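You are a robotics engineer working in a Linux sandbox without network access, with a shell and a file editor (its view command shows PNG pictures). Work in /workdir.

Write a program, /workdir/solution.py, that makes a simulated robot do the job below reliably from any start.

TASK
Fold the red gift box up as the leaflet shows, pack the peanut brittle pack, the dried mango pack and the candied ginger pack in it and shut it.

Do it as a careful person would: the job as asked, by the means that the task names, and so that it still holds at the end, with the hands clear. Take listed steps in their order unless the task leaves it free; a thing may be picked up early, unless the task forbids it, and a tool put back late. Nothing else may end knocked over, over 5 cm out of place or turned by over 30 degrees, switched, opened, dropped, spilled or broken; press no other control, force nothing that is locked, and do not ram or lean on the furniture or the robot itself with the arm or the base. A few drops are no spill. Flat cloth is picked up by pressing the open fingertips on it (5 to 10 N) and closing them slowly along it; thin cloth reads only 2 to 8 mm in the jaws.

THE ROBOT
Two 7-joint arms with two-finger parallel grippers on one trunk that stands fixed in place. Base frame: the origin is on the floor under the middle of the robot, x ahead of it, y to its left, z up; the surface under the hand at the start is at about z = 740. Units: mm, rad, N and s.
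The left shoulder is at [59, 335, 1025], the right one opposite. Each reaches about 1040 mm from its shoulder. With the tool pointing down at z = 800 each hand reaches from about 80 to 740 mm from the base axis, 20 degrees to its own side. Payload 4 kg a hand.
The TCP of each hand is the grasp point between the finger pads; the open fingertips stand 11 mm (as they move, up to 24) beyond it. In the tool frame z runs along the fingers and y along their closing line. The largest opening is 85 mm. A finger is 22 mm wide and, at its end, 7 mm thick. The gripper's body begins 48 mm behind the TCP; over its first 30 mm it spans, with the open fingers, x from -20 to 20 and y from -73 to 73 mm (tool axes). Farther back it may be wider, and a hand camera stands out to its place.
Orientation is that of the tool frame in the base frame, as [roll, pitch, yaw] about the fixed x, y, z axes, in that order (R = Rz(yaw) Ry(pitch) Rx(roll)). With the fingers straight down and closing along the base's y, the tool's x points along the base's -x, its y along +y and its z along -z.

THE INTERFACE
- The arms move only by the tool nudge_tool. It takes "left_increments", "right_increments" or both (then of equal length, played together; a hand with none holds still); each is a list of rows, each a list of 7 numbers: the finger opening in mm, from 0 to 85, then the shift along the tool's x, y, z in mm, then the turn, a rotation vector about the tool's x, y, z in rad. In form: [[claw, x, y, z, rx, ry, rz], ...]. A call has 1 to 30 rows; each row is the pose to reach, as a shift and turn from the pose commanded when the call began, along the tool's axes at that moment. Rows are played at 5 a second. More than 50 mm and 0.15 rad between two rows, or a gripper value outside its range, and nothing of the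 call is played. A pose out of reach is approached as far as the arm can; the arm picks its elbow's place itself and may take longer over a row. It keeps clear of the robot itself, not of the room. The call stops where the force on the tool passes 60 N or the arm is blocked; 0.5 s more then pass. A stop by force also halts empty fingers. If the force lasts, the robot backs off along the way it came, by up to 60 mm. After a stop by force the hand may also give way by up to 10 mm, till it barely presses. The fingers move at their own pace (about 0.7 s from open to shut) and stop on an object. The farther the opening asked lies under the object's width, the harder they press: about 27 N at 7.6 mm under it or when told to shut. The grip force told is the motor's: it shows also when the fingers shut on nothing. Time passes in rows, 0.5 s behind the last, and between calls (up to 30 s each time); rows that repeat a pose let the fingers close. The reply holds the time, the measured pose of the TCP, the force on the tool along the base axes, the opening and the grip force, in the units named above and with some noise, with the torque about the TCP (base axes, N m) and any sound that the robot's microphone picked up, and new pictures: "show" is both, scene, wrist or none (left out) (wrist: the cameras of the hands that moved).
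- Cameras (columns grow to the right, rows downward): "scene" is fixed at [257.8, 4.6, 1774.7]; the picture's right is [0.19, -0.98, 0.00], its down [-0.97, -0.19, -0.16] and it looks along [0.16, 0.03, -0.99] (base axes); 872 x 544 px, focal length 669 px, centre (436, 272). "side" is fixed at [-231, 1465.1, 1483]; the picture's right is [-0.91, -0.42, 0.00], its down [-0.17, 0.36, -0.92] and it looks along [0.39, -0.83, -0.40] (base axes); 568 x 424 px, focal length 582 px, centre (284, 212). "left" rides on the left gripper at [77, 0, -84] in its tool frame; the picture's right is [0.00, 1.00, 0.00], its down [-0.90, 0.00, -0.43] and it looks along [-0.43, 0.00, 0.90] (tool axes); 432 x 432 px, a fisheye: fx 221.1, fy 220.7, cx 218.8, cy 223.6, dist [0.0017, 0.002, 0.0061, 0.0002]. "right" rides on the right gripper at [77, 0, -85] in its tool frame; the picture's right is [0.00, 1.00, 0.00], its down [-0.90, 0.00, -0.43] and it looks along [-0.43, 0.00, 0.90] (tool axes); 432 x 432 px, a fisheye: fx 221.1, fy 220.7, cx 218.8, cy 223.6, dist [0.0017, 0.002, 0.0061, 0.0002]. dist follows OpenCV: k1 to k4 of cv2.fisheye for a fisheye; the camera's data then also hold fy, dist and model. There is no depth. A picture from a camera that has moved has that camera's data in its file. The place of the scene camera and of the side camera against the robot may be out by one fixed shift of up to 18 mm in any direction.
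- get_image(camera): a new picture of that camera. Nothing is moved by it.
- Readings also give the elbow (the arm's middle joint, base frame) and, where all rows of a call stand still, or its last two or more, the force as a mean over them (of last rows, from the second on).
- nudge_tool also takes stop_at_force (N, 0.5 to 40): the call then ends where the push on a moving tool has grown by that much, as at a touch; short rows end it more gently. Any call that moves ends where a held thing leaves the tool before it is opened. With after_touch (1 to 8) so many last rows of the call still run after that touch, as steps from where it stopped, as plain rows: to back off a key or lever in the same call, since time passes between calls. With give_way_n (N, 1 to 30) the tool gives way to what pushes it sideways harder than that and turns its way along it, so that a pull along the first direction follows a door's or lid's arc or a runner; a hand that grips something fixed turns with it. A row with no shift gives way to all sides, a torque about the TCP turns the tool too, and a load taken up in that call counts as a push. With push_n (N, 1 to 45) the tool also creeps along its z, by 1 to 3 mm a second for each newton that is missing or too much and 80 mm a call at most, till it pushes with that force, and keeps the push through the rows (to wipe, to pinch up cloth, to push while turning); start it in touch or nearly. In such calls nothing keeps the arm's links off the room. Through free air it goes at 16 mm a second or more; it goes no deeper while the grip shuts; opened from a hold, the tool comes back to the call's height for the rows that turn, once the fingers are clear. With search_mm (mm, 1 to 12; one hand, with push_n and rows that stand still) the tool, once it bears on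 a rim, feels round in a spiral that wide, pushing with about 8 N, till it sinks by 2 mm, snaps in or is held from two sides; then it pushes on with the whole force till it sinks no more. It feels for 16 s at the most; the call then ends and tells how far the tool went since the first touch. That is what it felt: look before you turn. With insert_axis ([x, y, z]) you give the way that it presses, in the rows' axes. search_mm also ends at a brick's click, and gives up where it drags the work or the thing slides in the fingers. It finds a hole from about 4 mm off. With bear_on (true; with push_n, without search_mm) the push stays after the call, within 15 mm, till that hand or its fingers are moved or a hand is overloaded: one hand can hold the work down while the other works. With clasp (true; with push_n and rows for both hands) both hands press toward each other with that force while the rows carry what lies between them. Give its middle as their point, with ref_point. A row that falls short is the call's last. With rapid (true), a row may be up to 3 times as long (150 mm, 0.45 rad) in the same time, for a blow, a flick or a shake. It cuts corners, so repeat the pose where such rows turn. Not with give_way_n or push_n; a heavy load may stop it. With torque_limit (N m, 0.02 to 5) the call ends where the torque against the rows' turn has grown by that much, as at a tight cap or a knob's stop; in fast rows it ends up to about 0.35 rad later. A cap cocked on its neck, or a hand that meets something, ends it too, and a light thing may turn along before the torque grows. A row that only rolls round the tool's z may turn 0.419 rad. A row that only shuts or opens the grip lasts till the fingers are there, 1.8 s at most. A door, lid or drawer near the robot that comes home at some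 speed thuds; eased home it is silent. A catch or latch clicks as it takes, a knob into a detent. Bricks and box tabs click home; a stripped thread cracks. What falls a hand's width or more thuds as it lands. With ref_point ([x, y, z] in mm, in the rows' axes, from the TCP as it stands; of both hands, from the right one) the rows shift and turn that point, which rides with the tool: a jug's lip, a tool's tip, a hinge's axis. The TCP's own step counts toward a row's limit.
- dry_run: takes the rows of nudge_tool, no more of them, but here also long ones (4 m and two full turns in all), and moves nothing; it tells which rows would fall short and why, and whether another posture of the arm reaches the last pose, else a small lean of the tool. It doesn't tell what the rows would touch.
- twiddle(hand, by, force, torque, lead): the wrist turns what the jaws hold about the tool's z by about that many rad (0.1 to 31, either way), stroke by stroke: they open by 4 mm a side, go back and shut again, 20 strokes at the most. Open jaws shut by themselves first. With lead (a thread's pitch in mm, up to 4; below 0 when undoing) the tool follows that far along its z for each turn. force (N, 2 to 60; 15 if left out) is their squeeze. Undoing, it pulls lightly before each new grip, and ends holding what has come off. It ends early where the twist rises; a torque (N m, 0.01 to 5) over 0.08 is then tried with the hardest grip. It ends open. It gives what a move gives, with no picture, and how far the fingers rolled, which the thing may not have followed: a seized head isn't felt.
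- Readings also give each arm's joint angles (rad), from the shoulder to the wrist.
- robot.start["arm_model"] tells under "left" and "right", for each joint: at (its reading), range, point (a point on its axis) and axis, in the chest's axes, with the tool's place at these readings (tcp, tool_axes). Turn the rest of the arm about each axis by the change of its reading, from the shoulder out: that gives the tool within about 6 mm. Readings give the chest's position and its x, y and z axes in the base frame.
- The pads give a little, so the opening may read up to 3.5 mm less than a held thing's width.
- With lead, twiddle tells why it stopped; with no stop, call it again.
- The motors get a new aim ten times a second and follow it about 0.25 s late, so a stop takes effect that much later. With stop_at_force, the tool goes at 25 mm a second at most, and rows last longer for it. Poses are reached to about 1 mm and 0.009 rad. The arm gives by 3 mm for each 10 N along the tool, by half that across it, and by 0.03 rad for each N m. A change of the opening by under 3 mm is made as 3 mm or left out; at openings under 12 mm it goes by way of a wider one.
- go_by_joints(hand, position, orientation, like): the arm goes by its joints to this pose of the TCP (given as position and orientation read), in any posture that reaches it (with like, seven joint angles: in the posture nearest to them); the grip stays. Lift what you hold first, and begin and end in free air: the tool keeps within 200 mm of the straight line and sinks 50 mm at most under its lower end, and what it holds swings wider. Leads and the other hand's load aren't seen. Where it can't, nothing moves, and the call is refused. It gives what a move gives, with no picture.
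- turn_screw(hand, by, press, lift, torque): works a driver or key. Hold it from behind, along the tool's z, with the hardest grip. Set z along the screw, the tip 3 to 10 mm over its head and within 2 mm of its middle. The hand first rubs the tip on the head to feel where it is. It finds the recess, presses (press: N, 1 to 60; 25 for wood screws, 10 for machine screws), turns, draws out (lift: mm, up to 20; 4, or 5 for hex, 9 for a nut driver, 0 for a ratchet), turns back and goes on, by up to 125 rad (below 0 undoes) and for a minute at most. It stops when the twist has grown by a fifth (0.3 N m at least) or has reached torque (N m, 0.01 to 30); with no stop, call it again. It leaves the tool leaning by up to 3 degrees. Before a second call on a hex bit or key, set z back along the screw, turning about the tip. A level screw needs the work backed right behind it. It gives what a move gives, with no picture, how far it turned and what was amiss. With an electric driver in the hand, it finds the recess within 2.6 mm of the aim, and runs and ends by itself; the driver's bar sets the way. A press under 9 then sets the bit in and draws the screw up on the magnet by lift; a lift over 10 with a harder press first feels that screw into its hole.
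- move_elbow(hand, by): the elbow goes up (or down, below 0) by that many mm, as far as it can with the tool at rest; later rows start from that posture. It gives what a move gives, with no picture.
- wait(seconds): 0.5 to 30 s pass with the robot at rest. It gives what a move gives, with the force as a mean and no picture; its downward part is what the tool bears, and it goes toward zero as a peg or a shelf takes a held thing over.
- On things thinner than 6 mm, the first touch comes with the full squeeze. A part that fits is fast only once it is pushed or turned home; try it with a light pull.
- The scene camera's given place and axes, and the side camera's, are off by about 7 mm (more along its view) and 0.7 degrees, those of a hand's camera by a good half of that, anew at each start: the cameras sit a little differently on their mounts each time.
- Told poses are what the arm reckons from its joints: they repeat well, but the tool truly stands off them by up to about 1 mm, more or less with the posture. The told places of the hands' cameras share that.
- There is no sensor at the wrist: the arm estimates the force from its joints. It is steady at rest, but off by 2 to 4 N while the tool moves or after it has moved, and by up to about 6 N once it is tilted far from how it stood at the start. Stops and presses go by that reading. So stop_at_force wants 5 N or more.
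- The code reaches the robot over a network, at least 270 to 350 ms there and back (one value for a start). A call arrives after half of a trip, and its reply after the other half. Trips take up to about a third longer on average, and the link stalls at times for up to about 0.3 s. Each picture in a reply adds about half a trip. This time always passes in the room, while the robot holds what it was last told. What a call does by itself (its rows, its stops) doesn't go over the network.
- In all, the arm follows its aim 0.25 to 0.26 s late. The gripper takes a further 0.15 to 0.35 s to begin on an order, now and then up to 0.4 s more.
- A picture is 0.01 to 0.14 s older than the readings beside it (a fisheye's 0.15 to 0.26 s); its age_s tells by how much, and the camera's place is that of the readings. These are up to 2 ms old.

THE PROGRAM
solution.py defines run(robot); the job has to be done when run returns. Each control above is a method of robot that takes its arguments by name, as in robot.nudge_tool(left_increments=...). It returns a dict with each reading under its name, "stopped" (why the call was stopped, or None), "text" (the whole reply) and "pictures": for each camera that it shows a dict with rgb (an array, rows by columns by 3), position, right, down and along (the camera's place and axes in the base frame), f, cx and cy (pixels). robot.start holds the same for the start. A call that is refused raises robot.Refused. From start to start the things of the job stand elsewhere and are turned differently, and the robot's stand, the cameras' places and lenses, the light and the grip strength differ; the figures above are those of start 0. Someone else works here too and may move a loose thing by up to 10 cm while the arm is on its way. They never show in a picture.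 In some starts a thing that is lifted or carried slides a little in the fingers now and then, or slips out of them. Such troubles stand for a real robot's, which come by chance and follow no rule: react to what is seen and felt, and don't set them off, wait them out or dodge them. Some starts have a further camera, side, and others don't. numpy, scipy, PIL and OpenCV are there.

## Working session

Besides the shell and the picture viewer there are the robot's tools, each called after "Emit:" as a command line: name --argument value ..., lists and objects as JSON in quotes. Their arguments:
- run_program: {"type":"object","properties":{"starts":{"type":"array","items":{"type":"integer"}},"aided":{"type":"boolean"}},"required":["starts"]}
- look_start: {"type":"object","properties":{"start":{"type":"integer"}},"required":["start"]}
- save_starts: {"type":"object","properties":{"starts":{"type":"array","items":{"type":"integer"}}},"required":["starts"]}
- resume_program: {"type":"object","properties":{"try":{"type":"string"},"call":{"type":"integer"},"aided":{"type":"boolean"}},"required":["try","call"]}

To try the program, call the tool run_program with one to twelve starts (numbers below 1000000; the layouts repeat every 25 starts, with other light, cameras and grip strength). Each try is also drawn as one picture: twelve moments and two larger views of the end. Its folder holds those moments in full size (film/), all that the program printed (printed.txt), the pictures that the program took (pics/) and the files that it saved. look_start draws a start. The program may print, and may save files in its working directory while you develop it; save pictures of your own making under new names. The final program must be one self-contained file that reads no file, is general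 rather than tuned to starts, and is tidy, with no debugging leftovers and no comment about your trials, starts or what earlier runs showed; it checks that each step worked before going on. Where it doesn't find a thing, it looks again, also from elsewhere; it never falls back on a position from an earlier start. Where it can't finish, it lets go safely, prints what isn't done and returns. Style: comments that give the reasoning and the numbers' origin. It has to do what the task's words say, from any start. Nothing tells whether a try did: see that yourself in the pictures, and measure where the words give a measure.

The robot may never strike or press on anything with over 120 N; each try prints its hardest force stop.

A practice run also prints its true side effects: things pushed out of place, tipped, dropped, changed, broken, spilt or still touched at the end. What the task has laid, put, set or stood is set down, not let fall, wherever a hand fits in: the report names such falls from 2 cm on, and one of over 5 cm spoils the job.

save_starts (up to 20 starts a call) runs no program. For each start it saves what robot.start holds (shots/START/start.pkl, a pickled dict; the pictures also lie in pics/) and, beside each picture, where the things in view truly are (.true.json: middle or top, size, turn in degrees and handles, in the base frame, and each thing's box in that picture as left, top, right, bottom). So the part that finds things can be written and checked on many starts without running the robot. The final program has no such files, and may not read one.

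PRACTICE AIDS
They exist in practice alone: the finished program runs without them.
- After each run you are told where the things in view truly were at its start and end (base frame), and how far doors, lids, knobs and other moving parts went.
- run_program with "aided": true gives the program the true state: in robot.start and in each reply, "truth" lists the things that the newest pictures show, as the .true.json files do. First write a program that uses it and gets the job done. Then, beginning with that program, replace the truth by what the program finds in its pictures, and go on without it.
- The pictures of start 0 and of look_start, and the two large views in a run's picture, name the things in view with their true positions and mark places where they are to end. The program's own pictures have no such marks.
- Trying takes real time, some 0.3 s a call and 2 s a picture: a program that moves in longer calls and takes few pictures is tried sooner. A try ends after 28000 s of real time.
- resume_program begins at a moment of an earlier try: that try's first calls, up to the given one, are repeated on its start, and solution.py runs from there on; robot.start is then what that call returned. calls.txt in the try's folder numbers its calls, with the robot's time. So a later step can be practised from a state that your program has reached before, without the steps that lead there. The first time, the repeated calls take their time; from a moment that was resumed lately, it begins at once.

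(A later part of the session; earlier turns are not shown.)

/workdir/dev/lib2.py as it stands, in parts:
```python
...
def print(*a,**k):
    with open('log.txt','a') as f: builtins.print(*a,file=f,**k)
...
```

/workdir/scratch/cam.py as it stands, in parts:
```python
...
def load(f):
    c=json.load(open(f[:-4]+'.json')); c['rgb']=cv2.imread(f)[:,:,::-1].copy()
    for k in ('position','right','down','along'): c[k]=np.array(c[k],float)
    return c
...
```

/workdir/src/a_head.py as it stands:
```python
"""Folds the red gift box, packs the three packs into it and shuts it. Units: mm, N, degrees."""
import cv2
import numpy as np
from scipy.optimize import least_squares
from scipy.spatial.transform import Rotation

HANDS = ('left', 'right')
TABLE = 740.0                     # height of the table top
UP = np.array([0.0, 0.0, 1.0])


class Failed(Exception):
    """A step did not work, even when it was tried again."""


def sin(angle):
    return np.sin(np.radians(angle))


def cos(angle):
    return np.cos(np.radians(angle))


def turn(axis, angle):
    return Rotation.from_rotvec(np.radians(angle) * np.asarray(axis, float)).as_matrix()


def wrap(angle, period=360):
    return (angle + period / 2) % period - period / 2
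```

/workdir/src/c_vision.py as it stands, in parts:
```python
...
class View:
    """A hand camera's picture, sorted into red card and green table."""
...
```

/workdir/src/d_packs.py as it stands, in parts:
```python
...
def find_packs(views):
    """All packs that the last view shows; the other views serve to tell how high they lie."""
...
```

```bash
cd /workdir && cat dev/lib2.py
```

```text
import numpy as np, cv2, json, pickle, time, os, re, builtins
from scipy.spatial.transform import Rotation as Rot
np.set_printoptions(precision=1, suppress=True, linewidth=160)
def print(*a,**k):
    with open('log.txt','a') as f: builtins.print(*a,file=f,**k)
def startno():
    m=re.search(r'start(\d+)',os.getcwd())
    return int(m.group(1)) if m else 0
HANDS=('left','right'); UP=np.array([0,0,1.])
def sin(a): return np.sin(np.radians(a))
def cos(a): return np.cos(np.radians(a))
def turn(axis,deg): return Rot.from_rotvec(np.array(axis,float)*np.radians(deg)).as_matrix()
def attitude(heading,lean):
    c,s=cos(heading),sin(heading)
    return turn([-lean[1],lean[0],0],1)@np.array([[c,s,0],[s,-c,0],[0,0,-1]])
SHORT={'left':'F','right':'N','side':'s','front':'f','back':'b','ear':'e','wall':'w','lid':'L','wing':'wg','flap':'fl','top':'t','inner':'i'}
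class Rig:
    """pose vector: x y z heading leanx leany opening"""
    def __init__(s,robot):
        s.robot=robot; s.r=robot.start; s.n=0; s.truth={}; s.fresh={}
        s.cmd={h:s.meas(h,n*np.sign(s.r[h+'_joint angles'][6])) for h,n in (('left',-180),('right',180))}
        s.note(s.r)
    def note(s,r):
        if r.get('pictures'): s.fresh={}
        for t in r.get('truth',[]) or []:
            n=t['name'].replace('red gift box ',''); s.truth[n]=t; s.fresh[n]=t
    def meas(s,h,near=None):
        R=Rot.from_euler('xyz',s.r[h+'_orientation']).as_matrix(); up=-R[:,2]
        lean=up[:2]/max(np.hypot(*up[:2]),1e-9)*np.degrees(np.arccos(np.clip(up[2],-1,1)))
        x=turn([-lean[1],lean[0],0],-1)@R[:,0]; hd=np.degrees(np.arctan2(x[1],x[0]))
        near=s.cmd[h][3] if near is None else near
        return np.array([*s.r[h+'_position'],near+(hd-near+180)%360-180,*lean,np.clip(s.r[h+'_opening'],0,85)])
    def force(s,h): return np.array(s.r[h+'_contact_force'],float)
    def path(s,h,way,step,spin):
        a=s.cmd[h]; out=[]
        for b in way:
            ang=abs(b[3]-a[3])+np.hypot(*(b[4:6]-a[4:6]))
            n=max(1,int(np.ceil(max(np.linalg.norm(b[:3]-a[:3])/step,ang/spin)-1e-6)))
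            out+=[np.r_[(a+(b-a)*k/n)[:6],b[6]] for k in range(1,n+1)]; a=b
        return out
    def rows(s,h,P):
        a=s.cmd[h]; R=attitude(a[3],a[4:6])
        return [[float(b[6]),*map(float,R.T@(b[:3]-a[:3])),*map(float,Rot.from_matrix(R.T@attitude(b[3],b[4:6])).as_rotvec())] for b in P]
    def go(s,step=45,spin=8,show=None,left=None,right=None,**kw):
        paths={h:s.path(h,w,step,spin) for h,w in (('left',left),('right',right)) if w}
        n=max(len(p) for p in paths.values())
        paths={h:p+[p[-1]]*(n-len(p)) for h,p in paths.items()}
        i=0
        while i<n:
            j=min(n,i+30)
            while any(abs(P[j-1][3]-s.cmd[h][3])>160 for h,P in paths.items()): j-=1
            args={h+'_increments':s.rows(h,P[i:j]) for h,P in paths.items()}
            if show and j>=n: args['show']=show
            s.r=s.robot.nudge_tool(**args,**kw); s.n+=1; s.note(s.r)
            extra=[l for l in s.r['text'].split('\n') if not l.startswith(('clock','left_','right_','chest','left joints','right joints','stopped','stops so far','truth'))]
            if extra: print('  TEXT',s.n,' | '.join(extra)[:200])
            for h,P in paths.items():
                s.cmd[h]=P[j-1].copy()
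                if s.r['stopped'] or h+' hand out of reach' in s.r['text']:
                    s.cmd[h][:6]=s.meas(h)[:6]
                    if not s.r['stopped']: print('   joints',h,np.round(s.r[h+'_joint angles'],2).tolist()); s.r['stopped']='out of reach'
            if s.r['stopped']:
                print('  STOP',s.n,s.r['stopped'][:75])
                m=re.search(r'row (\d+).*held thing left',s.r['stopped'])
                if m and i+int(m.group(1))<n:
                    i+=int(m.group(1)); paths={h:P[:i]+s.path(h,P[i:i+1],step,spin)[-1:]+P[i+1:] for h,P in paths.items()}; continue
                break
            i=j
        return s.r
    def home(s,h,p):
        o=Rot.from_matrix(attitude(p[3],p[4:6])).as_euler('xyz')
        s.r=s.robot.go_by_joints(hand=h,position=[float(v) for v in p[:3]],orientation=[float(v) for v in o],like=[0,0.4,0,1.5,0,1.3,0]); s.n+=1
        s.cmd[h]=np.r_[p[:6],s.cmd[h][6]]; print('home',h,s.r['clock'],s.meas(h),s.joints(h))
    def joints(s,h): return np.round(s.r[h+'_joint angles'],1).tolist()
    def move(s,h,way,**kw): return s.go(**{h:way},**kw)
    def pic(s,cam):
        r=s.robot.get_image(camera=cam); s.note(r); s.n+=1; return r['pictures'][cam]
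    def angles(s):
        s.said=getattr(s,'said',{}); out=[]
        for k,t in sorted(s.fresh.items()):
            if 'now' in t and abs(t['now']-s.said.get(k,0))>1.2:
                s.said[k]=t['now']; out.append(''.join(SHORT.get(w,w) for w in k.split())+'=%.0f'%t['now'])
        return ' '.join(out)
def reach(opening): return np.interp(opening,[0,20,45,65,85],[24,23.5,21,17,11])
class Box:
    def __init__(s,g): s.g=g; s.update()
    def update(s):
        T=s.g.fresh; b=s.g.truth['red gift box']; s.yaw=(b['yaw']+360)%360-180; s.o=np.array([*b['centre'][:2],740.])
        pts=[((0,0),b['centre'][:2])]
        for n,p in (('left side',(91.5,0)),('right side',(-91.5,0)),('front wall',(0,74.1)),('back wall',(0,-74.1))):
            if n in T: pts.append((p,T[n]['pivot'][:2]))
        if 'lid' in T and abs(T.get('back wall',{}).get('now',9))<1: pts.append(((0,-122.2),T['lid']['pivot'][:2]))
        if len(pts)>=4:
            A=np.array([p[0] for p in pts],float); Bq=np.array([p[1] for p in pts],float); a=A-A.mean(0); q=Bq-Bq.mean(0)
            s.yaw=np.degrees(np.arctan2((a[:,0]*q[:,1]-a[:,1]*q[:,0]).sum(),(a*q).sum()))
            s.o[:2]=Bq.mean(0)-turn(UP,s.yaw)[:2,:2]@A.mean(0)
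        s.R=turn(UP,s.yaw)
    def at(s,p,heading,lean=(0,0),opening=0,toward=None,thick=0):
        """pose that puts the fingertips' middle at p; with toward, the tip of the jaw on that side (its pad, or thick behind it)"""
        off=np.array([0,0,reach(opening)])
        if toward is not None: off[1]=np.sign(attitude(heading,lean)[:2,1]@np.array(toward[:2],float))*(opening/2+thick)
        lean=s.R[:2,:2]@np.array(lean,float); R=attitude(heading+s.yaw,lean)
        return np.r_[s.o+s.R@np.array(p,float)-R@off,heading+s.yaw,lean,opening]
    def err(s,h): return s.R.T@(s.g.meas(h)[:3]-s.g.cmd[h][:3])
    def F(s,h): return s.R.T@s.g.force(h)
    def look(s,tag,h,cams=None):
        fresh={}
        for c in cams or [h]: s.g.pic(c); fresh.update(s.g.fresh)
        s.g.fresh=fresh; b=s.g.truth['red gift box']
        print('%s c%d'%(tag,s.g.n),'e%d,%d,%d'%tuple(s.err(h).round()),'F%d,%d,%d'%tuple(s.F(h).round()),'w%.0f'%s.g.meas(h)[6],'b%d,%d,%d'%(*(s.R.T@(np.array(b['centre'])-s.o)).round()[:2],round((b['yaw']-s.yaw+360)%360-180)),'tilt%d'%b['tilt'] if b['tilt'] else '',s.g.angles())
def stages(robot,steps,resume=None):
    g=Rig(robot); B=Box(g) if not resume else Box.__new__(Box); B.g=g
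    names=[f.__name__ for f in steps]; k=0
    if resume:
        d=pickle.load(open('/workdir/runs/%s/ck_%s.pkl'%resume,'rb')); g.cmd=d['cmd']; g.n=d['n']; g.truth=d['truth']; B.o,B.yaw,B.R=d['box']; k=names.index(resume[1])
        if d.get('free'): g.free=d['free']
    for f in steps[k:]:
        pickle.dump(dict(free=getattr(g,'free',None),cmd=g.cmd,n=g.n,truth=g.truth,box=(B.o,B.yaw,B.R)),open('ck_%s.pkl'%f.__name__,'wb'))
        print('==',f.__name__,'after call',g.n,'t%.0f'%g.r['clock']); f(g,B)
    pickle.dump(dict(free=getattr(g,'free',None),cmd=g.cmd,n=g.n,truth=g.truth,box=(B.o,B.yaw,B.R)),open('ck_end.pkl','wb'))
    print('== end after call',g.n,'t%.0f'%g.r['clock'])
```

```bash
cd /workdir && cat dev/steps2.py
```

```text
TIP=6.5; K=1.6
def ready(g,B):
    g.home('left',np.array([450,300,1000,0,0,0,85.])); g.home('right',np.array([450,-200,1000,0,0,0,85.]))
def hold_at(B,h,x,y,z,lean=28):
    sg=1 if h=='left' else -1
    return B.at((x,y,z+7*sin(lean)),0,(0,sg*lean))
def hold_way(B,h,x,y,z=3,lean=28):
    sg=1 if h=='left' else -1
    return [hold_at(B,h,x,y+sg*20,120,lean),hold_at(B,h,x,y,75,lean),hold_at(B,h,x,y,z+7,lean)]
def press(g,B,h,push=(0,0),depth=22):
    free=g.cmd[h].copy(); F0=B.F(h); p=free.copy(); p[2]-=7+depth; p[:2]+=B.R[:2,1]*(1 if h=='left' else -1)*0.25*depth
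    g.move(h,[p,p]); F=B.F(h)-F0
    p[:2]+=B.R[:2,:2]@(F[:2]-0.5*np.array(push))/K
    g.move(h,[p,p]); print('   hold',F,B.F(h)-F0,B.err(h)); g.free=getattr(g,'free',{}); g.free[h]=free
def let_go(g,B,h,away=40,z=880):
    sg=1 if h=='left' else -1
    a=g.free[h].copy(); b=a.copy(); b[2]=z-30
    c=b.copy(); c[2]=z; c[:2]+=B.R[:2,1]*sg*away
    return [a,b,c]
def panel(B,hinge,out,heading,lean=0):
    hinge=np.array([*hinge,0.]); out=np.array([*out,0.])
    return lambda u,z:B.at(hinge+out*u+UP*z,heading,out[:2]*lean,0,-out,TIP)
def pad_panel(B,hinge,out,heading,op=36,lean=8):
    hinge=np.array([*hinge,0.]); out=np.array([*out,0.])
    return lambda u,z:B.at(hinge+out*u+UP*(z+7*sin(lean)),heading,out[:2]*lean,op,out)
def lift_edge(g,B,h,T,length,pre=7,first=55):
    out=T(1,0)[:3]-T(0,0)[:3]; u=length-pre-1
    g.move(h,[T(length+8,6),T(length+8,-0.5),T(length+8,-0.5),T(length-3,-1.5),T(u,-2),T(u,-2)],step=12)
    for k in range(3):
        give=(g.meas(h)[:3]-g.cmd[h][:3])@out; print('   give %.1f edge %.1f'%(give,u+give-length),B.err(h),B.F(h))
        if give>pre-1: break
        u-=pre-give+1; g.move(h,[T(u,-2)]*2)
    d=u+give-length; r=length-give
    g.move(h,[T(d+r*cos(a),-2+r*sin(a)) for a in np.linspace(0,first,12)[1:]],step=12); print('   lifted',B.err(h),B.F(h))
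    g.move(h,[T(d+(length+4)*cos(first*0.7),length*sin(first*0.75)),T(d+length+8,length*sin(first*0.5)),T(d+length+8,4)],step=14)
    return d
def fold_edge(g,B,h,P,length,top,tag,dwell=5,push=0,lean=0):
    T=pad_panel(B,*P); g.move(h,[T(length+8,70),T(length+8,15)])
    d=lift_edge(g,B,h,T,length); B.look(tag+' lift',h)
    r=length-9; T=panel(B,*P,lean)
    arc=lambda a,r,dz=0:T(r*cos(a),dz+r*sin(a))
    face=lambda a:T(r*cos(a)+1.5*sin(a),1.5+r*sin(a)-1.5*cos(a))
    edge=lambda a,dz=0:T(length*cos(a)-5+dz*0.2,1.5+length*sin(a)-1.5*cos(a)-dz)
    if push: over=[face(a) for a in (100,110,120)]+[(face(130)+edge(130))/2,edge(138),edge(min(top,149))]; last=[edge(top),edge(top,push),edge(top,push)]
    else: over=[face(a) for a in np.linspace(100,top,7)]; last=over[-1:]
    z0=3+13*sin(lean)
    g.move(h,[T(length+10,32)]*4+[T(length+8,z0),T(length-2,z0)]+[arc(a,r+d) for a,d in ((15,2),(25,1),(35,0),(45,0),(55,0),(65,0),(77,0),(90,0))]+over+last,step=14)
    B.look(tag+' top',h)
    if dwell: g.r=g.robot.wait(seconds=dwell); g.n+=1
    g.move(h,over[::-1]+[face(a) for a in (96,93,90,87,84,81,78,74,70)]+[T(26,r),T(28,75)],step=14)
    B.look(tag+' rest',h)
def drag(g,B):
    goal=np.array([526,110.]); yaw=0
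    P={'left':(0,100),'right':(0,-200)}
    g.go(**{h:[B.at((*P[h],100),0),B.at((*P[h],10),0)] for h in HANDS})
    g.go(**{h:[B.at((*P[h],-1),0)]*2 for h in HANDS}); print(B.F('left'),B.F('right'))
    o0,y0=B.o.copy(),B.yaw; way={h:[] for h in HANDS}
    for t in np.linspace(0,1,6)[1:]:
        B.o[:2]=o0[:2]+(goal-o0[:2])*t; B.yaw=y0+(yaw-y0)*t; B.R=turn(UP,B.yaw)
        for h in HANDS: way[h].append(B.at((*P[h],-1),0))
    g.go(**way); print(B.F('left'),B.err('left'),B.F('right'),B.err('right'))
    g.go(**{h:[B.at((*P[h],8),0),B.at((*P[h],120),0)] for h in HANDS}); B.look('dragged','left',['scene']); B.update()
def far_side(g,B):
    g.go(left=[B.at((140,25,120),90,opening=36)],right=hold_way(B,'right',-20,-30)); press(g,B,'right',(-10,0))
    fold_edge(g,B,'left',((91.5,25),(1,0),90),48.2,160,'far',5,8)
def near_side(g,B):
    if not hasattr(g,'free'): g.free={'right':hold_at(B,'right',-20,-30,10)}
    g.go(right=let_go(g,B,'right',60),left=[B.at((60,60,120),0,(0,28))]*2+hold_way(B,'left',20,30))
    g.go(right=[B.at((-140,-25,120),-90,opening=36)]); press(g,B,'left',(10,0))
    B.look('hold','left',['scene']); B.update()
    fold_edge(g,B,'right',((-91.5,-25),(-1,0),-90),48.2,160,'near',5,8)
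def fold_ear(g,B,h,sx,sy,top,r=44,z=12):
    lean=(-sx*6,sy*12); hd=90*sy
    def ear(a):
        n=np.array([sx*cos(a),sy*sin(a),0]); d=np.array([-sx*sin(a),sy*cos(a),0])
        return B.at(np.array([sx*92.5,sy*70.8,z])+d*r+n*(1.5+9*abs(cos(a))+11*abs(sin(a))),hd,lean)
    out=lambda z:ear(-62)+[0,0,z-12,0,0,0,0]
    g.move(h,[out(90),out(z)])
    g.move(h,[ear(a) for a in np.linspace(-62,top,16)]+[ear(top)],step=25); B.look('ear top',h)
    up=ear(35); up[2]+=75
    g.move(h,[ear(a) for a in np.linspace(top,35,8)]+[up],step=30); B.look('ear rest',h)
def back_ears(g,B):
    for sx in (-1,1): fold_ear(g,B,'right',sx,-1,150)
def front_ears(g,B):
    g.go(left=let_go(g,B,'left',70),right=[B.at((40,-110,120),0,(0,-28))]*2+hold_way(B,'right',0,-48))
    g.go(left=[B.at((135,114,100),90,(-6,12))]); press(g,B,'right',(0,-8))
    B.look('hold','right',['scene']); B.update()
    for sx in (1,-1): fold_ear(g,B,'left',sx,1,150)
def chain(alpha,phi,r,skin=1.5):
    """point (y,z) on the inner wall's outer face, r from its crease"""
    d=lambda a:np.array([cos(a),sin(a)])
    return np.array([74.1,1.5])+48.1*d(alpha)+7*d(alpha+phi/2)+r*d(alpha+phi)+skin*d(alpha+phi-90)
def front_lift(g,B):
    h='left'; T=pad_panel(B,(0,125.5),(0,1),0)
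    g.move(h,[T(58,80),T(58,20)]); B.look('front',h,['scene']); B.update(); T=pad_panel(B,(0,125.5),(0,1),0)
    lift_edge(g,B,h,T,50,7,65); B.look('rest',h)
def front_curl(g,B):
    h='left'
    T=lambda y,z,lean=0:B.at((0,y,z),0,(0,lean),0,(0,-1),TIP)
    edge=lambda a,p:T(*(chain(a,p,46.3)-[0,15]))
    g.move(h,[T(188,40)]*4+[T(186,2),T(176,2),T(168,3),T(166,15)]+[edge(a,p) for a,p in ((14,27),(20,31),(28,36),(36,41),(44,46))],step=14); B.look('curl',h,[h,'right'])
    g.move(h,[T(*chain(a,p,33)) for a,p in ((52,48),(60,50),(70,52),(78,55))],step=14); B.look('up',h,[h,'right'])
    g.move(h,[T(*chain(a,p,33)) for a,p in ((70,50),(58,42),(46,32),(36,22))]+[T(160,65)],step=14); B.look('rest',h,[h,'right'])
def front_over(g,B):
    h='left'
    def U(a,p,r=38,w=None):
        th=a+p; lean=np.clip(180-th,0,55); C=chain(a,p,r)
        if th<125: C=C+7*np.array([cos(lean),-sin(lean)])
        if w is None: w=50 if th<=180 else 77-C[0]
        return B.at((35,*C),0,(0,lean),w,(0,-1))
    first=U(40,22); a=first.copy(); a[:3]+=B.R@[0,25,25]; b=first.copy(); b[:3]+=B.R@[0,12,-5]
    cams=[h,'right']
    g.move(h,[a,b]+[U(a,p) for a,p in ((45,25),(55,28),(65,31),(75,34),(85,37))],step=14); B.look('122',h,cams)
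    g.move(h,[U(a,p) for a,p in ((88,44),(89,52),(89,60))],step=14); B.look('149',h,cams)
    g.move(h,[U(a,p) for a,p in ((89,70),(89,80),(89,90))],step=14); B.look('179',h,cams)
    g.move(h,[U(a,p) for a,p in ((89,100),(89,110),(89,120),(89,120))],step=14); B.look('209',h,cams)
    g.move(h,[U(90,p) for p in (128,128,136,136,144,144,144)],step=14); B.look('234',h,cams)
def front_click(g,B):
    h='left'; cams=[h,'right']
    P=lambda z,w:B.at((35,76.5,z),0,(0,0),w,(0,1))
    C=lambda z,w:B.at((35,70.6,z),0,(0,0),w)
    g.move(h,[P(20,27)]*3+[P(19,22)]*3+[P(19,17)]*3+[P(20,13)]*3); B.look('w13',h,cams)
    R=lambda y,z:B.at((-62,y,z),-90,(-8,-30))
    g.move('right',let_go(g,B,'right',0,850)[:2]+[R(-10,100),R(76,80),R(76,64)])
    for z in (50,42):
        g.move('right',[R(76,z)]*2,step=5); B.look('down','right',cams)
    g.move(h,[C(20,4)]*6); B.look('w4',h,cams)
    g.move('right',[R(76,34)]*2,step=5); B.look('down','right',cams)
    g.move(h,[C(20,13)]*6); B.look('w13',h,cams)
    g.move(h,[C(20,4)]*6); B.look('w4',h,cams)
    g.move('right',[R(76,64),R(70,85),R(-30,120)])
    g.move(h,[C(20,20)]*4); B.look('open',h,cams)
def flap(g,B):
    g.go(right=[B.at((0,-300,130),0)],left=[B.at((0,30,130),0,(0,28))]*2+hold_way(B,'left',0,-148))
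    g.go(right=[B.at((0,-300,120),0,opening=36)]); press(g,B,'left',(0,8))
    B.look('hold','left',['scene']); B.update()
    fold_edge(g,B,'right',((0,-260.1),(0,-1),0),39,180,'flap',5,0,15)
def wings(g,B):
    for sx in (-1,1):
        g.go(left=let_go(g,B,'left',10)+hold_way(B,'left',-sx*50,-190),right=[B.at((sx*135,-250,130),-90,opening=36)]); press(g,B,'left',(-sx*10,0))
        B.look('hold','left',['scene']); B.update()
        fold_edge(g,B,'right',((sx*87,-192),(sx,0),-90),40,170,'wing',2)
        g.move('right',[B.at((sx*135,-290,130),-90)])
def lid_point(a,c,r,skin=1.5):
    d=lambda a:np.array([-cos(a),sin(a)])
    return np.array([-74.1,1.5])+48.1*d(a)+r*d(a+c)+skin*d(a+c-90)
def lid_lift(g,B):
    h='right'; cams=[h,'left']
    g.go(left=let_go(g,B,'left',30)+hold_way(B,'left',0,-25,3,16),right=[B.at((0,-290,130),0,opening=36)]); press(g,B,'left',(0,0),16)
    B.look('hold','left',['scene']); B.update()
    def G(a,c,w=0,up=14,lean=-10,pull=0):
        p=lid_point(a,c,137.9+pull,0)+up*np.array([sin(lean),cos(lean)])
        return B.at((0,*p),0,(0,lean),w)
    g.move(h,[G(0,0,30,70,10),G(0,0,30,14,10)]+[G(0,0,0,14,10)]*4); B.look('pinch',h,cams)
    g.move(h,[G(a,0,pull=2) for a in np.linspace(0,45,8)],step=25); B.look('45',h,cams)
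    g.move(h,[G(a,0,pull=1) for a in np.linspace(45,96,8)],step=25); B.look('96',h,cams)
    g.r=g.robot.wait(seconds=5); g.n+=1
    g.move(h,[G(a,0) for a in np.linspace(92,16,12)],step=25); B.look('16',h,cams)
    g.move(h,[G(16,0,w) for w in (8,8,15,15,30,30,60,60)]+[G(16,0,60,80)]); B.look('lid rest',h,cams)
def flap_again(g,B):
    h='right'; g.go(left=let_go(g,B,'left',30)+hold_way(B,'left',0,-148),right=[B.at((0,-320,130),0)]); press(g,B,'left',(0,0)); B.look('flat',h,[h,'left'])
    T=panel(B,(0,-260.1),(0,-1),0,15); r=30
    face=lambda a:T(r*cos(a)+1.5*sin(a),1.5+r*sin(a)-1.5*cos(a))
    over=[face(a) for a in np.linspace(30,146,12)]
    g.move(h,[T(55,50),T(50,8),T(34,10)]+over+over[-1:],step=14); g.r=g.robot.wait(seconds=5); g.n+=1
    g.move(h,over[:2:-1]+[T(30,75)],step=14); B.look('flap rest',h)
    a=let_go(g,B,'left',30); g.move('left',a,step=12); B.look('lid rest',h,[h,'left'])
def lid_over(g,B):
    h='right'; cams=[h,'left']
    g.go(left=hold_way(B,'left',0,68,49),right=[B.at((0,-295,130),0,(0,-25)),B.at((0,-290,70),0,(0,-45))]); press(g,B,'left',(0,0),8)
    Q=lambda y,z,lean=45:B.at((0,y,z),0,(0,-lean),0,(0,1),TIP)
    T=lambda a,c,r=120,lean=45:Q(*lid_point(a,c,r),lean)
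    g.move(h,[Q(-272,10.5),Q(-243,10.5),T(6,4),T(16,8),T(28,12),T(42,14,115),T(60,14,105)],step=20); B.look('79',h,cams)
    g.move(h,[T(76,16,90),T(87,22,75)]+[T(89,c,c+30,45-c/5) for c in (35,48,58)],step=20); B.look('lid58',h,cams)
def lid_tuck(g,B):
    h='right'; cams=[h,'left']
    Q=lambda y,z,lean=45:B.at((0,y,z),0,(0,-lean),0,(0,1),TIP)
    T=lambda a,c,r=120,lean=45:Q(*lid_point(a,c,r),lean)
    F=lambda y,z:B.at((0,y,z),0,(0,25),0,(0,-1),TIP)
    g.move('left',[g.free['left'],F(90,62)])
    g.move(h,[T(89,68,95,30)],step=14); B.look('lid68',h,cams)
    g.move('left',[F(61,68),F(60,66)],step=10); B.look('tuck','left',cams)
    g.go(right=[T(89,74,95,30),T(89,78,95,30)],left=[F(61,60),F(63,58)],step=8); B.look('lid78',h,cams)
    g.move('left',[F(90,62),F(100,100)])
    g.move(h,[T(90,84,100,30),T(90,90,110,25),T(90,94,110,25)],step=8); B.look('shut',h,cams)
    g.move(h,[T(90,102,110,25)]*2,step=8); B.look('hard',h,cams)
    g.move(h,[T(90,c,110,25) for c in (92,88,84,80,75,70,60,45,30)],step=14); B.look('released',h,cams)
```

```bash
cd /workdir && cat dev/e8.py; cat scratch/last.sh scratch/v2.py scratch/v5.py scratch/top.py scratch/mont.py scratch/lay.py; ls runs | tr '\n' ' '
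```

```text
def run(robot):
    g=Rig(robot); B=Box(g); data=[]
    def snap(tag,cams):
        for c in cams:
            p=g.pic(c); data.append(dict(tag=tag,cam=c,pic=p,truth=list(g.fresh.values())))
    g.home('left',np.array([440,300,1060,0,0,0,85.])); g.home('right',np.array([440,-180,1060,0,0,0,85.]))
    snap('home',['left','right','scene']); B.update()
    m=1 if abs(B.yaw)<90 else -1
    c=B.o+B.R@[0,-60,0]
    P=lambda dy,z,hd:np.array([c[0]-20,c[1]+dy,z,hd,0,0,85.])
    for z,hd in ((930,90),(860,0),(900,-90)):
        g.go(left=[P(190,z,hd)],right=[P(-190,z,hd)],spin=8); snap('cal',HANDS)
    g.move('left',[np.array([440,380,1000,0,0,0,85.])])
    bd=g.truth['sweets board']; hd=(bd['yaw']+90)%180-90
    g.move('right',[np.array([*bd['centre'][:2],950,0,0,0,85.])]); snap('board',['right'])
    for n in ('peanut brittle pack','dried mango pack','candied ginger pack'):
        for k in range(3):
            t=g.truth[n]; hd=(t['yaw']+90)%180-90; c0=np.array(t['centre'])
            Q=lambda z,w,d=(0,0):np.array([c0[0]+d[0],c0[1]+d[1],z+21,hd,0,0,w])
            g.move('right',[Q(830,58)]); snap(n,['right']); t=g.truth[n]; print(n,t['centre'],t['yaw'],t['tilt'])
            if np.hypot(*(np.array(t['centre'])-c0)[:2])<3: break
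        g.move('right',[Q(775,58),Q(755,58),Q(755,58)],step=25); F0=g.force('right')
        g.move('right',[Q(755,39)]*5); print(' grip',g.r['right_opening'],g.r['right_grasp_force'])
        g.move('right',[Q(790,39)]*4,step=20); print(' up',g.r['right_opening'],g.r['right_grasp_force'],g.force('right')-F0); snap('held',['right'])
        g.move('right',[Q(800,39),Q(800,39,(0,330)),Q(800,39)],step=40); snap('held',['right']); t=g.truth[n]; print(' back',g.r['right_opening'],g.r['right_grasp_force'],t['centre'],t['yaw'],t['tilt'])
        g.move('right',[Q(755,39)]*2+[Q(755,58)]*3+[Q(830,58)],step=20); snap('put',['right']); t=g.truth[n]; print(' put',t['centre'],t['yaw'],t['tilt'])
    pickle.dump(data,open('data.pkl','wb'))
#!/bin/bash
n=$(ls /workdir/runs | tail -1 | cut -d_ -f1); for d in /workdir/runs/${n}_*; do echo "# $d"; cat $d/log.txt; done
import pickle,sys,time
exec(''.join(open('src/'+f).read() for f in ('a_head.py','b_card.py','c_vision.py')))
np.set_printoptions(precision=2,suppress=True,linewidth=160)
def truth_box(T):
    b=T['red gift box']; pts=[((0,0),b['centre'][:2])]
    for n,p in (('left side',(91.5,0)),('right side',(-91.5,0)),('front wall',(0,74.1)),('back wall',(0,-74.1)),('lid',(0,-122.2)),('lid flap',(0,-260.1)),('wall top',(0,122.2)),('inner wall',(0,129.2))):
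        if 'red gift box '+n in T: pts.append((p,T['red gift box '+n]['pivot'][:2]))
    A=np.array([p[0] for p in pts],float); Bq=np.array([p[1] for p in pts],float); a=A-A.mean(0); q=Bq-Bq.mean(0)
    yaw=np.degrees(np.arctan2((a[:,0]*q[:,1]-a[:,1]*q[:,0]).sum(),(a*q).sum()))
    return np.r_[Bq.mean(0)-turn(UP,yaw)[:2,:2]@A.mean(0),wrap(yaw,180)]
if __name__=='__main__':
  res={}
  for s in (1,2,4,5,9,12,13,20):
    D=pickle.load(open(f'runs/031_start{s}/data.pkl','rb'))
    T={t['name']:t for d in D[:9] for t in d['truth']}; tr=truth_box(T)
    M={h:np.zeros(6) for h in HANDS}; t0=time.time()
    V=[View(d['pic'],M[d['cam']]) for d in D[:9] if d['cam']!='scene']
    b=search_box(V[:2],[Box(0,0,y,m) for m in (1,-1) for y in (-60,-20,20,60)]); t1=time.time()
    c=b.fitted(V,mounts=list(M.values())); t2=time.time()
    print(s,b.mirror,b.pose-tr,round(b.cost(V[:2]),3),'->',c.pose-tr,round(c.cost(V),3),M['left'],M['right'],'%.1f %.1f'%(t1-t0,t2-t1))
    res[s]=(c.pose,c.mirror,M,tr)
  pickle.dump(res,open('scratch/cal.pkl','wb'))
exec(open('scratch/v2.py').read().split("if __name__")[0]); exec(open('src/d_packs.py').read())
res=pickle.load(open('scratch/cal.pkl','rb')); ims=[]
np.set_printoptions(precision=1)
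for s,(pose,m,M,tr) in res.items():
    D=pickle.load(open(f'runs/031_start{s}/data.pkl','rb'))
    V=[View(d['pic'],M[d['cam']]) if d['cam']!='scene' else None for d in D]
    t0=time.time(); T=TableMap([v for v in V[:9] if v],Box(*pose,m)); ims.append(np.clip(T.room[::-1,::-1]*3+60*(T.room[::-1,::-1]>0),0,255).astype(np.uint8))
    P=[t for t in D[9]['truth'] if 'pack' in t['name']]; print(s,'yaw %.1f %.1fs'%(T.yaw,time.time()-t0))
    for ids in ((1,),(1,9),(9,18)):
        t0=time.time(); F=find_packs([V[i] for i in ids]); out=''
        for p in F:
            t=min(P,key=lambda t:np.linalg.norm(p.top-t['centre'])); e=(p.top-t['centre']-[0,0,10])@turn(UP,t['yaw'])
            out+=' |%s %.2f p%.2f e%d,%d,%d y%d t%d'%(t['name'][:1],p.score,p.paleness,*e.round(),round(wrap(p.yaw-t['yaw'],180)),np.hypot(*p.tilt))
        print('  ',ids,'%.1fs'%(time.time()-t0),out)
cv2.imwrite('scratch/m.png',np.vstack([np.hstack(ims[i:i+2]) for i in (0,2,4,6)]))
import sys; sys.path.insert(0,'scratch')
from cam import *
def top(f,x0=130,x1=830,y0=-560,y1=680,mm=3.0):
    c=load(f); im=rect(c,np.array([0,0,740.]),np.array([0,-1.,0]),np.array([-1.,0,0]),np.arange(-y1,-y0,mm),np.arange(-x1,-x0,mm))[:,:,::-1].copy()
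    for x in range(200,x1,100): cv2.line(im,(0,int((x1-x)/mm)),(8,int((x1-x)/mm)),(0,255,255),1); cv2.putText(im,str(x//100),(9,int((x1-x)/mm)+4),0,0.35,(0,255,255),1)
    for y in range(-500,y1,100): cv2.line(im,(int((y1-y)/mm),im.shape[0]-8),(int((y1-y)/mm),im.shape[0]),(0,255,255) if y else (0,0,255),1)
    return im
if __name__=='__main__':
    S=[int(a) for a in sys.argv[1:]]
    ims=[]
    for s in S:
        im=top(f'shots/{s}/pics/000_scene.png'); cv2.putText(im,str(s),(30,20),0,0.7,(0,255,255),2); ims.append(im)
    while len(ims)%4: ims.append(ims[0]*0)
    cv2.imwrite('scratch/m.png',np.vstack([np.hstack(ims[i:i+4]) for i in range(0,len(ims),4)]))
import sys, cv2, numpy as np
def mont(files, out, cols=3, scale=1.0, labels=None):
    ims=[cv2.imread(f) for f in files]
    h=max(i.shape[0] for i in ims); w=max(i.shape[1] for i in ims)
    rows=(len(ims)+cols-1)//cols
    M=np.zeros((rows*h,cols*w,3),np.uint8)
    for k,i in enumerate(ims):
        r,c=divmod(k,cols); M[r*h:r*h+i.shape[0],c*w:c*w+i.shape[1]]=i
        cv2.putText(M,(labels[k] if labels else files[k][-28:]),(c*w+5,r*h+20),0,0.6,(0,255,255),2)
    if scale!=1: M=cv2.resize(M,None,fx=scale,fy=scale,interpolation=cv2.INTER_AREA if scale<1 else cv2.INTER_CUBIC)
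    cv2.imwrite(out,M)
if __name__=='__main__':
    mont(sys.argv[4:],sys.argv[1],int(sys.argv[2]),float(sys.argv[3]))
import json,glob,numpy as np,pickle
for s in range(25):
    T={}
    for f in glob.glob(f'shots/{s}/pics/*.true.json'):
        for t in json.load(open(f))['things']: T[t['name']]=t
    b=T['red gift box']; bd=T.get('sweets board'); lf=T.get('gift box leaflet')
    def corners(t):
        a=np.radians(t['yaw']); R=np.array([[np.cos(a),-np.sin(a)],[np.sin(a),np.cos(a)]])
        return np.array(t['centre'][:2])+(np.array([[1,1],[1,-1],[-1,-1],[-1,1]])*np.array(t['size'][:2])/2)@R.T
    if lf is None: lf=dict(centre=[0,0],size=[0,0],yaw=0)
    if bd is None: bd=dict(centre=[0,0],size=[0,0],yaw=0)
    c=corners(bd); l=corners(lf); l=l[np.argsort(l[:,0])[:2]]; l=l[np.argsort(l[:,1])]
    k=c[c[:,1].argmax()]
    print(s,'box',b['centre'][:2],round((b['yaw']+360)%360-180),'board',bd['centre'][:2],round(bd['yaw']),'leftcorner',k.round(),'leaflet',l.round().tolist(),'side' if glob.glob(f'shots/{s}/pics/*side.png') else '')
003_start0 004_start0 005_start0 006_start0 006_start25 006_start50 007_start0 008_start0 008_start100 008_start125 008_start25 008_start50 008_start75 009_start25 010_start25 010_start6 011_start3 012_start28 012_start3 012_start53 013_start28 013_start3 014_start3 015_start3 016_start3 017_start3 018_start3 019_start3 020_start3 021_start3 022_start3 023_start3 024_start3 025_start3 026_start3 027_start3 028_start3 029_start3 030_start3 031_start0 031_start1 031_start12 031_start13 031_start2 031_start20 031_start21 031_start4 031_start5 031_start9 
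```

View /workdir/start0/pics/000_scene.png

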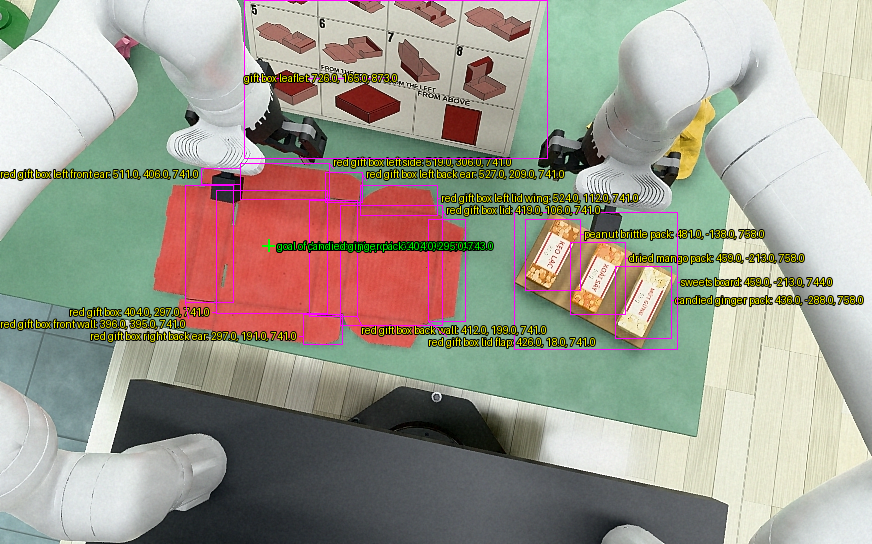

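```bash
cd /workdir && python3 scratch/lay.py; ls runs/030_start3; tail -5 runs/030_start3/calls.txt | cut -c1-200; cat runs/030_start3/log.txt; python3 -c "
import pickle
s=pickle.load(open('shots/0/start.pkl','rb')); print(s.keys()); print(s['text'][:1500])"
```

```text
0 box [404.0, 297.0] 5 board [459.0, -213.0] 163 leftcorner [429. -89.] leaflet [[626.0, -43.0], [633.0, 377.0]] side
1 box [509.0, 187.0] 21 board [0, 0] 0 leftcorner [0. 0.] leaflet [[0.0, 0.0], [0.0, 0.0]] side
2 box [337.0, 224.0] -176 board [363.0, -157.0] -113 leftcorner [287. -54.] leaflet [[514.0, 14.0], [651.0, 411.0]] side
3 box [492.0, 104.0] -1 board [539.0, -338.0] -119 leftcorner [ 474. -228.] leaflet [[0.0, 0.0], [0.0, 0.0]] side
4 box [354.0, 330.0] -179 board [329.0, -164.0] -50 leftcorner [371. -44.] leaflet [[507.0, -51.0], [630.0, 351.0]] side
5 box [461.0, 304.0] -1 board [508.0, -180.0] -159 leftcorner [529. -54.] leaflet [[694.0, -7.0], [614.0, 406.0]] side
6 box [449.0, 204.0] 13 board [416.0, -224.0] -103 leftcorner [ 323. -136.] leaflet [[0.0, 0.0], [0.0, 0.0]] side
7 box [465.0, 237.0] -16 board [0, 0] 0 leftcorner [0. 0.] leaflet [[0.0, 0.0], [0.0, 0.0]] side
8 box [399.0, 265.0] -18 board [398.0, -219.0] 17 leftcorner [428. -95.] leaflet [[565.0, -69.0], [601.0, 350.0]] side
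9 box [393.0, 239.0] -17 board [444.0, -217.0] -176 leftcorner [ 501. -103.] leaflet [[532.0, -111.0], [598.0, 304.0]] side
10 box [408.0, 193.0] 4 board [436.0, -269.0] 39 leftcorner [ 417. -143.] leaflet [[584.0, -93.0], [643.0, 323.0]] side
11 box [508.0, 188.0] 20 board [443.0, -239.0] 151 leftcorner [ 439. -111.] leaflet [[0.0, 0.0], [0.0, 0.0]] side
12 box [476.0, 207.0] -19 board [508.0, -257.0] 33 leftcorner [ 503. -129.] leaflet [[0.0, 0.0], [0.0, 0.0]] side
13 box [432.0, 92.0] -172 board [555.0, -404.0] -162 leftcorner [ 583. -279.] leaflet [[599.0, -180.0], [736.0, 217.0]] side
14 box [436.0, 214.0] -20 board [442.0, -201.0] -83 leftcorner [ 543. -123.] leaflet [[0.0, 0.0], [0.0, 0.0]] side
15 box [481.0, 146.0] 12 board [469.0, -330.0] -39 leftcorner [ 488. -204.] leaflet [[0.0, 0.0], [0.0, 0.0]] side
16 box [502.0, 254.0] 173 board [477.0, -202.0] -109 leftcorner [ 394. -105.] leaflet [[0.0, 0.0], [0.0, 0.0]] side
17 box [434.0, 312.0] -11 board [420.0, -138.0] 115 leftcorner [492. -33.] leaflet [[0.0, 0.0], [0.0, 0.0]] side
18 box [389.0, 187.0] 1 board [337.0, -305.0] -107 leftcorner [ 251. -211.] leaflet [[590.0, -127.0], [554.0, 292.0]] side
19 box [492.0, 180.0] 3 board [513.0, -275.0] 83 leftcorner [ 412. -197.] leaflet [[0.0, 0.0], [0.0, 0.0]] side
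20 box [345.0, 207.0] -9 board [322.0, -219.0] 83 leftcorner [ 221. -141.] leaflet [[0.0, 0.0], [0.0, 0.0]] side
21 box [612.0, 246.0] -2 board [576.0, -259.0] -175 leftcorner [ 631. -144.] leaflet [[0.0, 0.0], [0.0, 0.0]] side
22 box [378.0, 314.0] 33 board [409.0, -161.0] 42 leftcorner [384. -36.] leaflet [[591.0, -58.0], [635.0, 360.0]] side
23 box [348.0, 150.0] 16 board [0, 0] 0 leftcorner [0. 0.] leaflet [[555.0, -216.0], [649.0, 193.0]] side
24 box [452.0, 236.0] -16 board [413.0, -175.0] 74 leftcorner [325. -82.] leaflet [[618.0, -144.0], [625.0, 276.0]] side
calls.txt
ck_end.pkl
ck_flap_again.pkl
ck_lid_over.pkl
ck_lid_tuck.pkl
film
film.png
log.txt
pics
printed.txt
solution.py
219 423.5 s get_image
220 424.0 s get_image
221 428.0 s nudge_tool
222 428.3 s get_image
223 428.8 s get_image
== flap_again after call 182 t367
   hold [-6.4 -0.7 31.1] [-2.5 -1.2 30.3] [ 4.6 -4.1 18.7]
flat c187 e0,0,0 F1,-1,1 w0 b-1,-7,0 tilt25 bw=20 iw=99 Fbe=79 FLwg=95 Fs=89 L=4 Lfl=26 Nbe=79 NLwg=96 Ns=89 wt=80
flap rest c191 e1,0,0 F2,-2,1 w0 b-1,-7,0 tilt25 Lfl=72
lid rest c194 e0,0,-1 F2,-2,1 w0 b-1,0,0  
== lid_over after call 194 t393
   hold [-3.2 -0.2 16.4] [-1.4 -0.7 16.3] [ 1.7 -0.9  8. ]
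79 c200 e0,1,-1 F2,-3,0 w0 b-1,1,0 tilt4 bw=26 fw=90 Fbe=81 Ffe=90 L=53
lid58 c203 e-1,1,0 F3,-2,3 w0 b1,5,1  bw=90 Fbe=90 L=54 Lfl=82 Nbe=90
== lid_tuck after call 203 t408
lid68 c207 e1,0,0 F2,-2,3 w0 b0,14,1  L=62 Lfl=72
tuck c210 e0,3,-1 F-2,6,-5 w0 b2,16,1  L=59 Lfl=116
lid78 c213 e2,0,5 F2,-6,11 w0 b2,16,1  L=71 Lfl=131
shut c217 e1,1,7 F-1,-6,14 w0 b2,32,1  L=92 Lfl=88
hard c220 e1,3,22 F-6,-9,34 w0 b3,33,1  
released c223 e0,0,0 F2,-2,0 w0 b2,32,1  bw=87 L=90 Lfl=89
== end after call 223 t428
dict_keys(['stopped', 'text', 'clock', 'left_position', 'left_orientation', 'left_contact_force', 'left_wrist_torque', 'left_opening', 'left_grasp_force', 'left_joint angles', 'left_elbow', 'right_position', 'right_orientation', 'right_contact_force', 'right_wrist_torque', 'right_opening', 'right_grasp_force', 'right_joint angles', 'right_elbow', 'chest position', 'chest axes', 'pictures', 'arm_model'])
clock: 0.0
left_position: [484.0, 246.5, 1022.4]
left_orientation: [-3.14, 0.0, 3.14]
left_contact_force: [0.0, 0.0, 0.0]
left_wrist_torque: [0.0, 0.0, 0.0]
left_opening: 85.1
left_grasp_force: 0.1
left_joint angles: [-0.175, 0.367, -0.518, 1.539, 0.185, 1.285, 2.775]
left_elbow: [204.1, 362.1, 1419.0]
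right_position: [525.0, -139.7, 1018.1]
right_orientation: [3.142, 0.001, 3.14]
right_contact_force: [0.0, 0.0, 0.0]
right_wrist_torque: [0.0, 0.0, 0.0]
right_opening: 85.1
right_grasp_force: 0.1
right_joint angles: [0.03, 0.56, -0.628, 1.295, 0.323, 1.386, 2.499]
right_elbow: [281.0, -330.0, 1383.0]
chest position: [-0.1, -0.1, 1024.8]
chest axes: [[1.0, 0.0, 0.0], [0.0, 1.0, 0.0], [0.0, 0.0, 1.0]]
```

```bash
cd /workdir && cat > scratch/v6.py <<'EOF'
exec(open('scratch/v2.py').read().split("if __name__")[0]); exec(open('src/d_packs.py').read())
res=pickle.load(open('scratch/cal.pkl','rb'))
np.set_printoptions(precision=1)
sets=[tuple(map(int,a.split(','))) for a in sys.argv[1:]]
for s,(pose,m,M,tr) in res.items():
    D=pickle.load(open(f'runs/031_start{s}/data.pkl','rb'))
    if s==1: print([(i,d['tag'][:3],d['cam'][0]) for i,d in enumerate(D)])
    for ids in sets:
        V=[View(D[i]['pic'],M[D[i]['cam']]) for i in ids]
        P=[t for t in D[max(9,ids[-1])]['truth'] if 'pack' in t['name']]
        t0=time.time(); F=find_packs(V); out=''
        for p in F:
            t=min(P,key=lambda t:np.linalg.norm(p.top-t['centre'])); e=(p.top-t['centre']-[0,0,10])@turn(UP,t['yaw'])
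            out+=' |%s%.2f %d,%d,%d y%d t%d'%(t['name'][:1],p.score,*e.round(),round(wrap(p.yaw-t['yaw'],180)),np.hypot(*p.tilt))
        print(s,ids,out)
EOF
time python3 scratch/v6.py 4,1 9,10
```

```text
[(0, 'hom', 'l'), (1, 'hom', 'r'), (2, 'hom', 's'), (3, 'cal', 'l'), (4, 'cal', 'r'), (5, 'cal', 'l'), (6, 'cal', 'r'), (7, 'cal', 'l'), (8, 'cal', 'r'), (9, 'boa', 'r'), (10, 'pea', 'r'), (11, 'hel', 'r'), (12, 'hel', 'r'), (13, 'put', 'r'), (14, 'dri', 'r'), (15, 'hel', 'r'), (16, 'hel', 'r'), (17, 'put', 'r'), (18, 'can', 'r'), (19, 'hel', 'r'), (20, 'hel', 'r'), (21, 'put', 'r')]
1 (4, 1)  |c0.90 1,0,2 y0 t4 |d0.84 1,-1,-1 y1 t1 |c0.73 -19,-1,1 y3 t8 |p0.62 2,-4,-8 y1 t0
1 (9, 10)  |p0.82 2,0,3 y1 t2 |d0.79 1,0,0 y1 t1 |c0.79 1,-1,1 y1 t2
2 (4, 1)  |d0.81 -3,0,2 y1 t10 |c0.77 0,1,2 y1 t6 |p0.77 -2,0,1 y1 t1 |p0.63 381,-33,-4 y-32 t2
2 (9, 10)  |p0.81 -1,1,1 y1 t1 |c0.78 -2,1,1 y0 t3 |d0.76 -3,0,2 y1 t3
4 (4, 1)  |c0.83 1,1,1 y0 t1 |d0.80 1,3,4 y1 t6 |p0.68 5,9,12 y-1 t2 |d0.64 -339,21,7 y13 t8 |p0.61 106,-243,38 y88 t2
4 (9, 10)  |c0.80 2,1,1 y1 t4 |d0.79 0,1,0 y0 t3 |p0.76 1,1,0 y0 t3 |d0.61 -102,-34,3 y-29 t9
5 (4, 1)  |d0.90 0,1,1 y-1 t7 |c0.86 1,2,2 y0 t2 |p0.85 0,1,2 y-1 t4
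5 (9, 10)  |p0.85 -1,1,3 y0 t0 |c0.83 1,2,1 y0 t2 |d0.83 -1,1,1 y2 t1
9 (4, 1)  |d0.81 2,0,1 y0 t0 |p0.78 2,-1,-4 y-1 t2
9 (9, 10)  |p0.82 0,0,1 y-1 t2 |d0.76 -2,0,2 y0 t4 |c0.73 0,2,1 y1 t1
12 (4, 1)  |c0.83 2,-1,6 y0 t1 |d0.80 1,-1,0 y-1 t2 |p0.73 1,0,0 y-2 t2
12 (9, 10)  |d0.81 2,0,1 y-1 t1 |p0.76 2,0,2 y-2 t4
13 (4, 1)  |p0.74 -2,-1,-2 y-1 t2 |c0.65 -3,-3,5 y3 t9 |d0.61 -1,4,-7 y-2 t0
13 (9, 10)  |d0.83 -1,0,1 y-1 t1 |p0.82 -2,0,1 y-1 t1 |c0.80 -2,0,0 y-1 t1
20 (4, 1)  |c0.88 -1,-1,2 y-1 t3 |d0.84 0,-1,2 y1 t3 |p0.79 0,-1,1 y1 t3 |c0.68 26,-5,9 y19 t24 |c0.62 117,8,11 y6 t4
20 (9, 10)  |c0.86 0,-1,1 y0 t3 |p0.84 -1,-1,-1 y0 t0 |d0.81 0,-1,0 y1 t3 |c0.62 26,-1,-1 y0 t0
real	0m48.531s
user	1m29.131s
sys	0m0.268s
```

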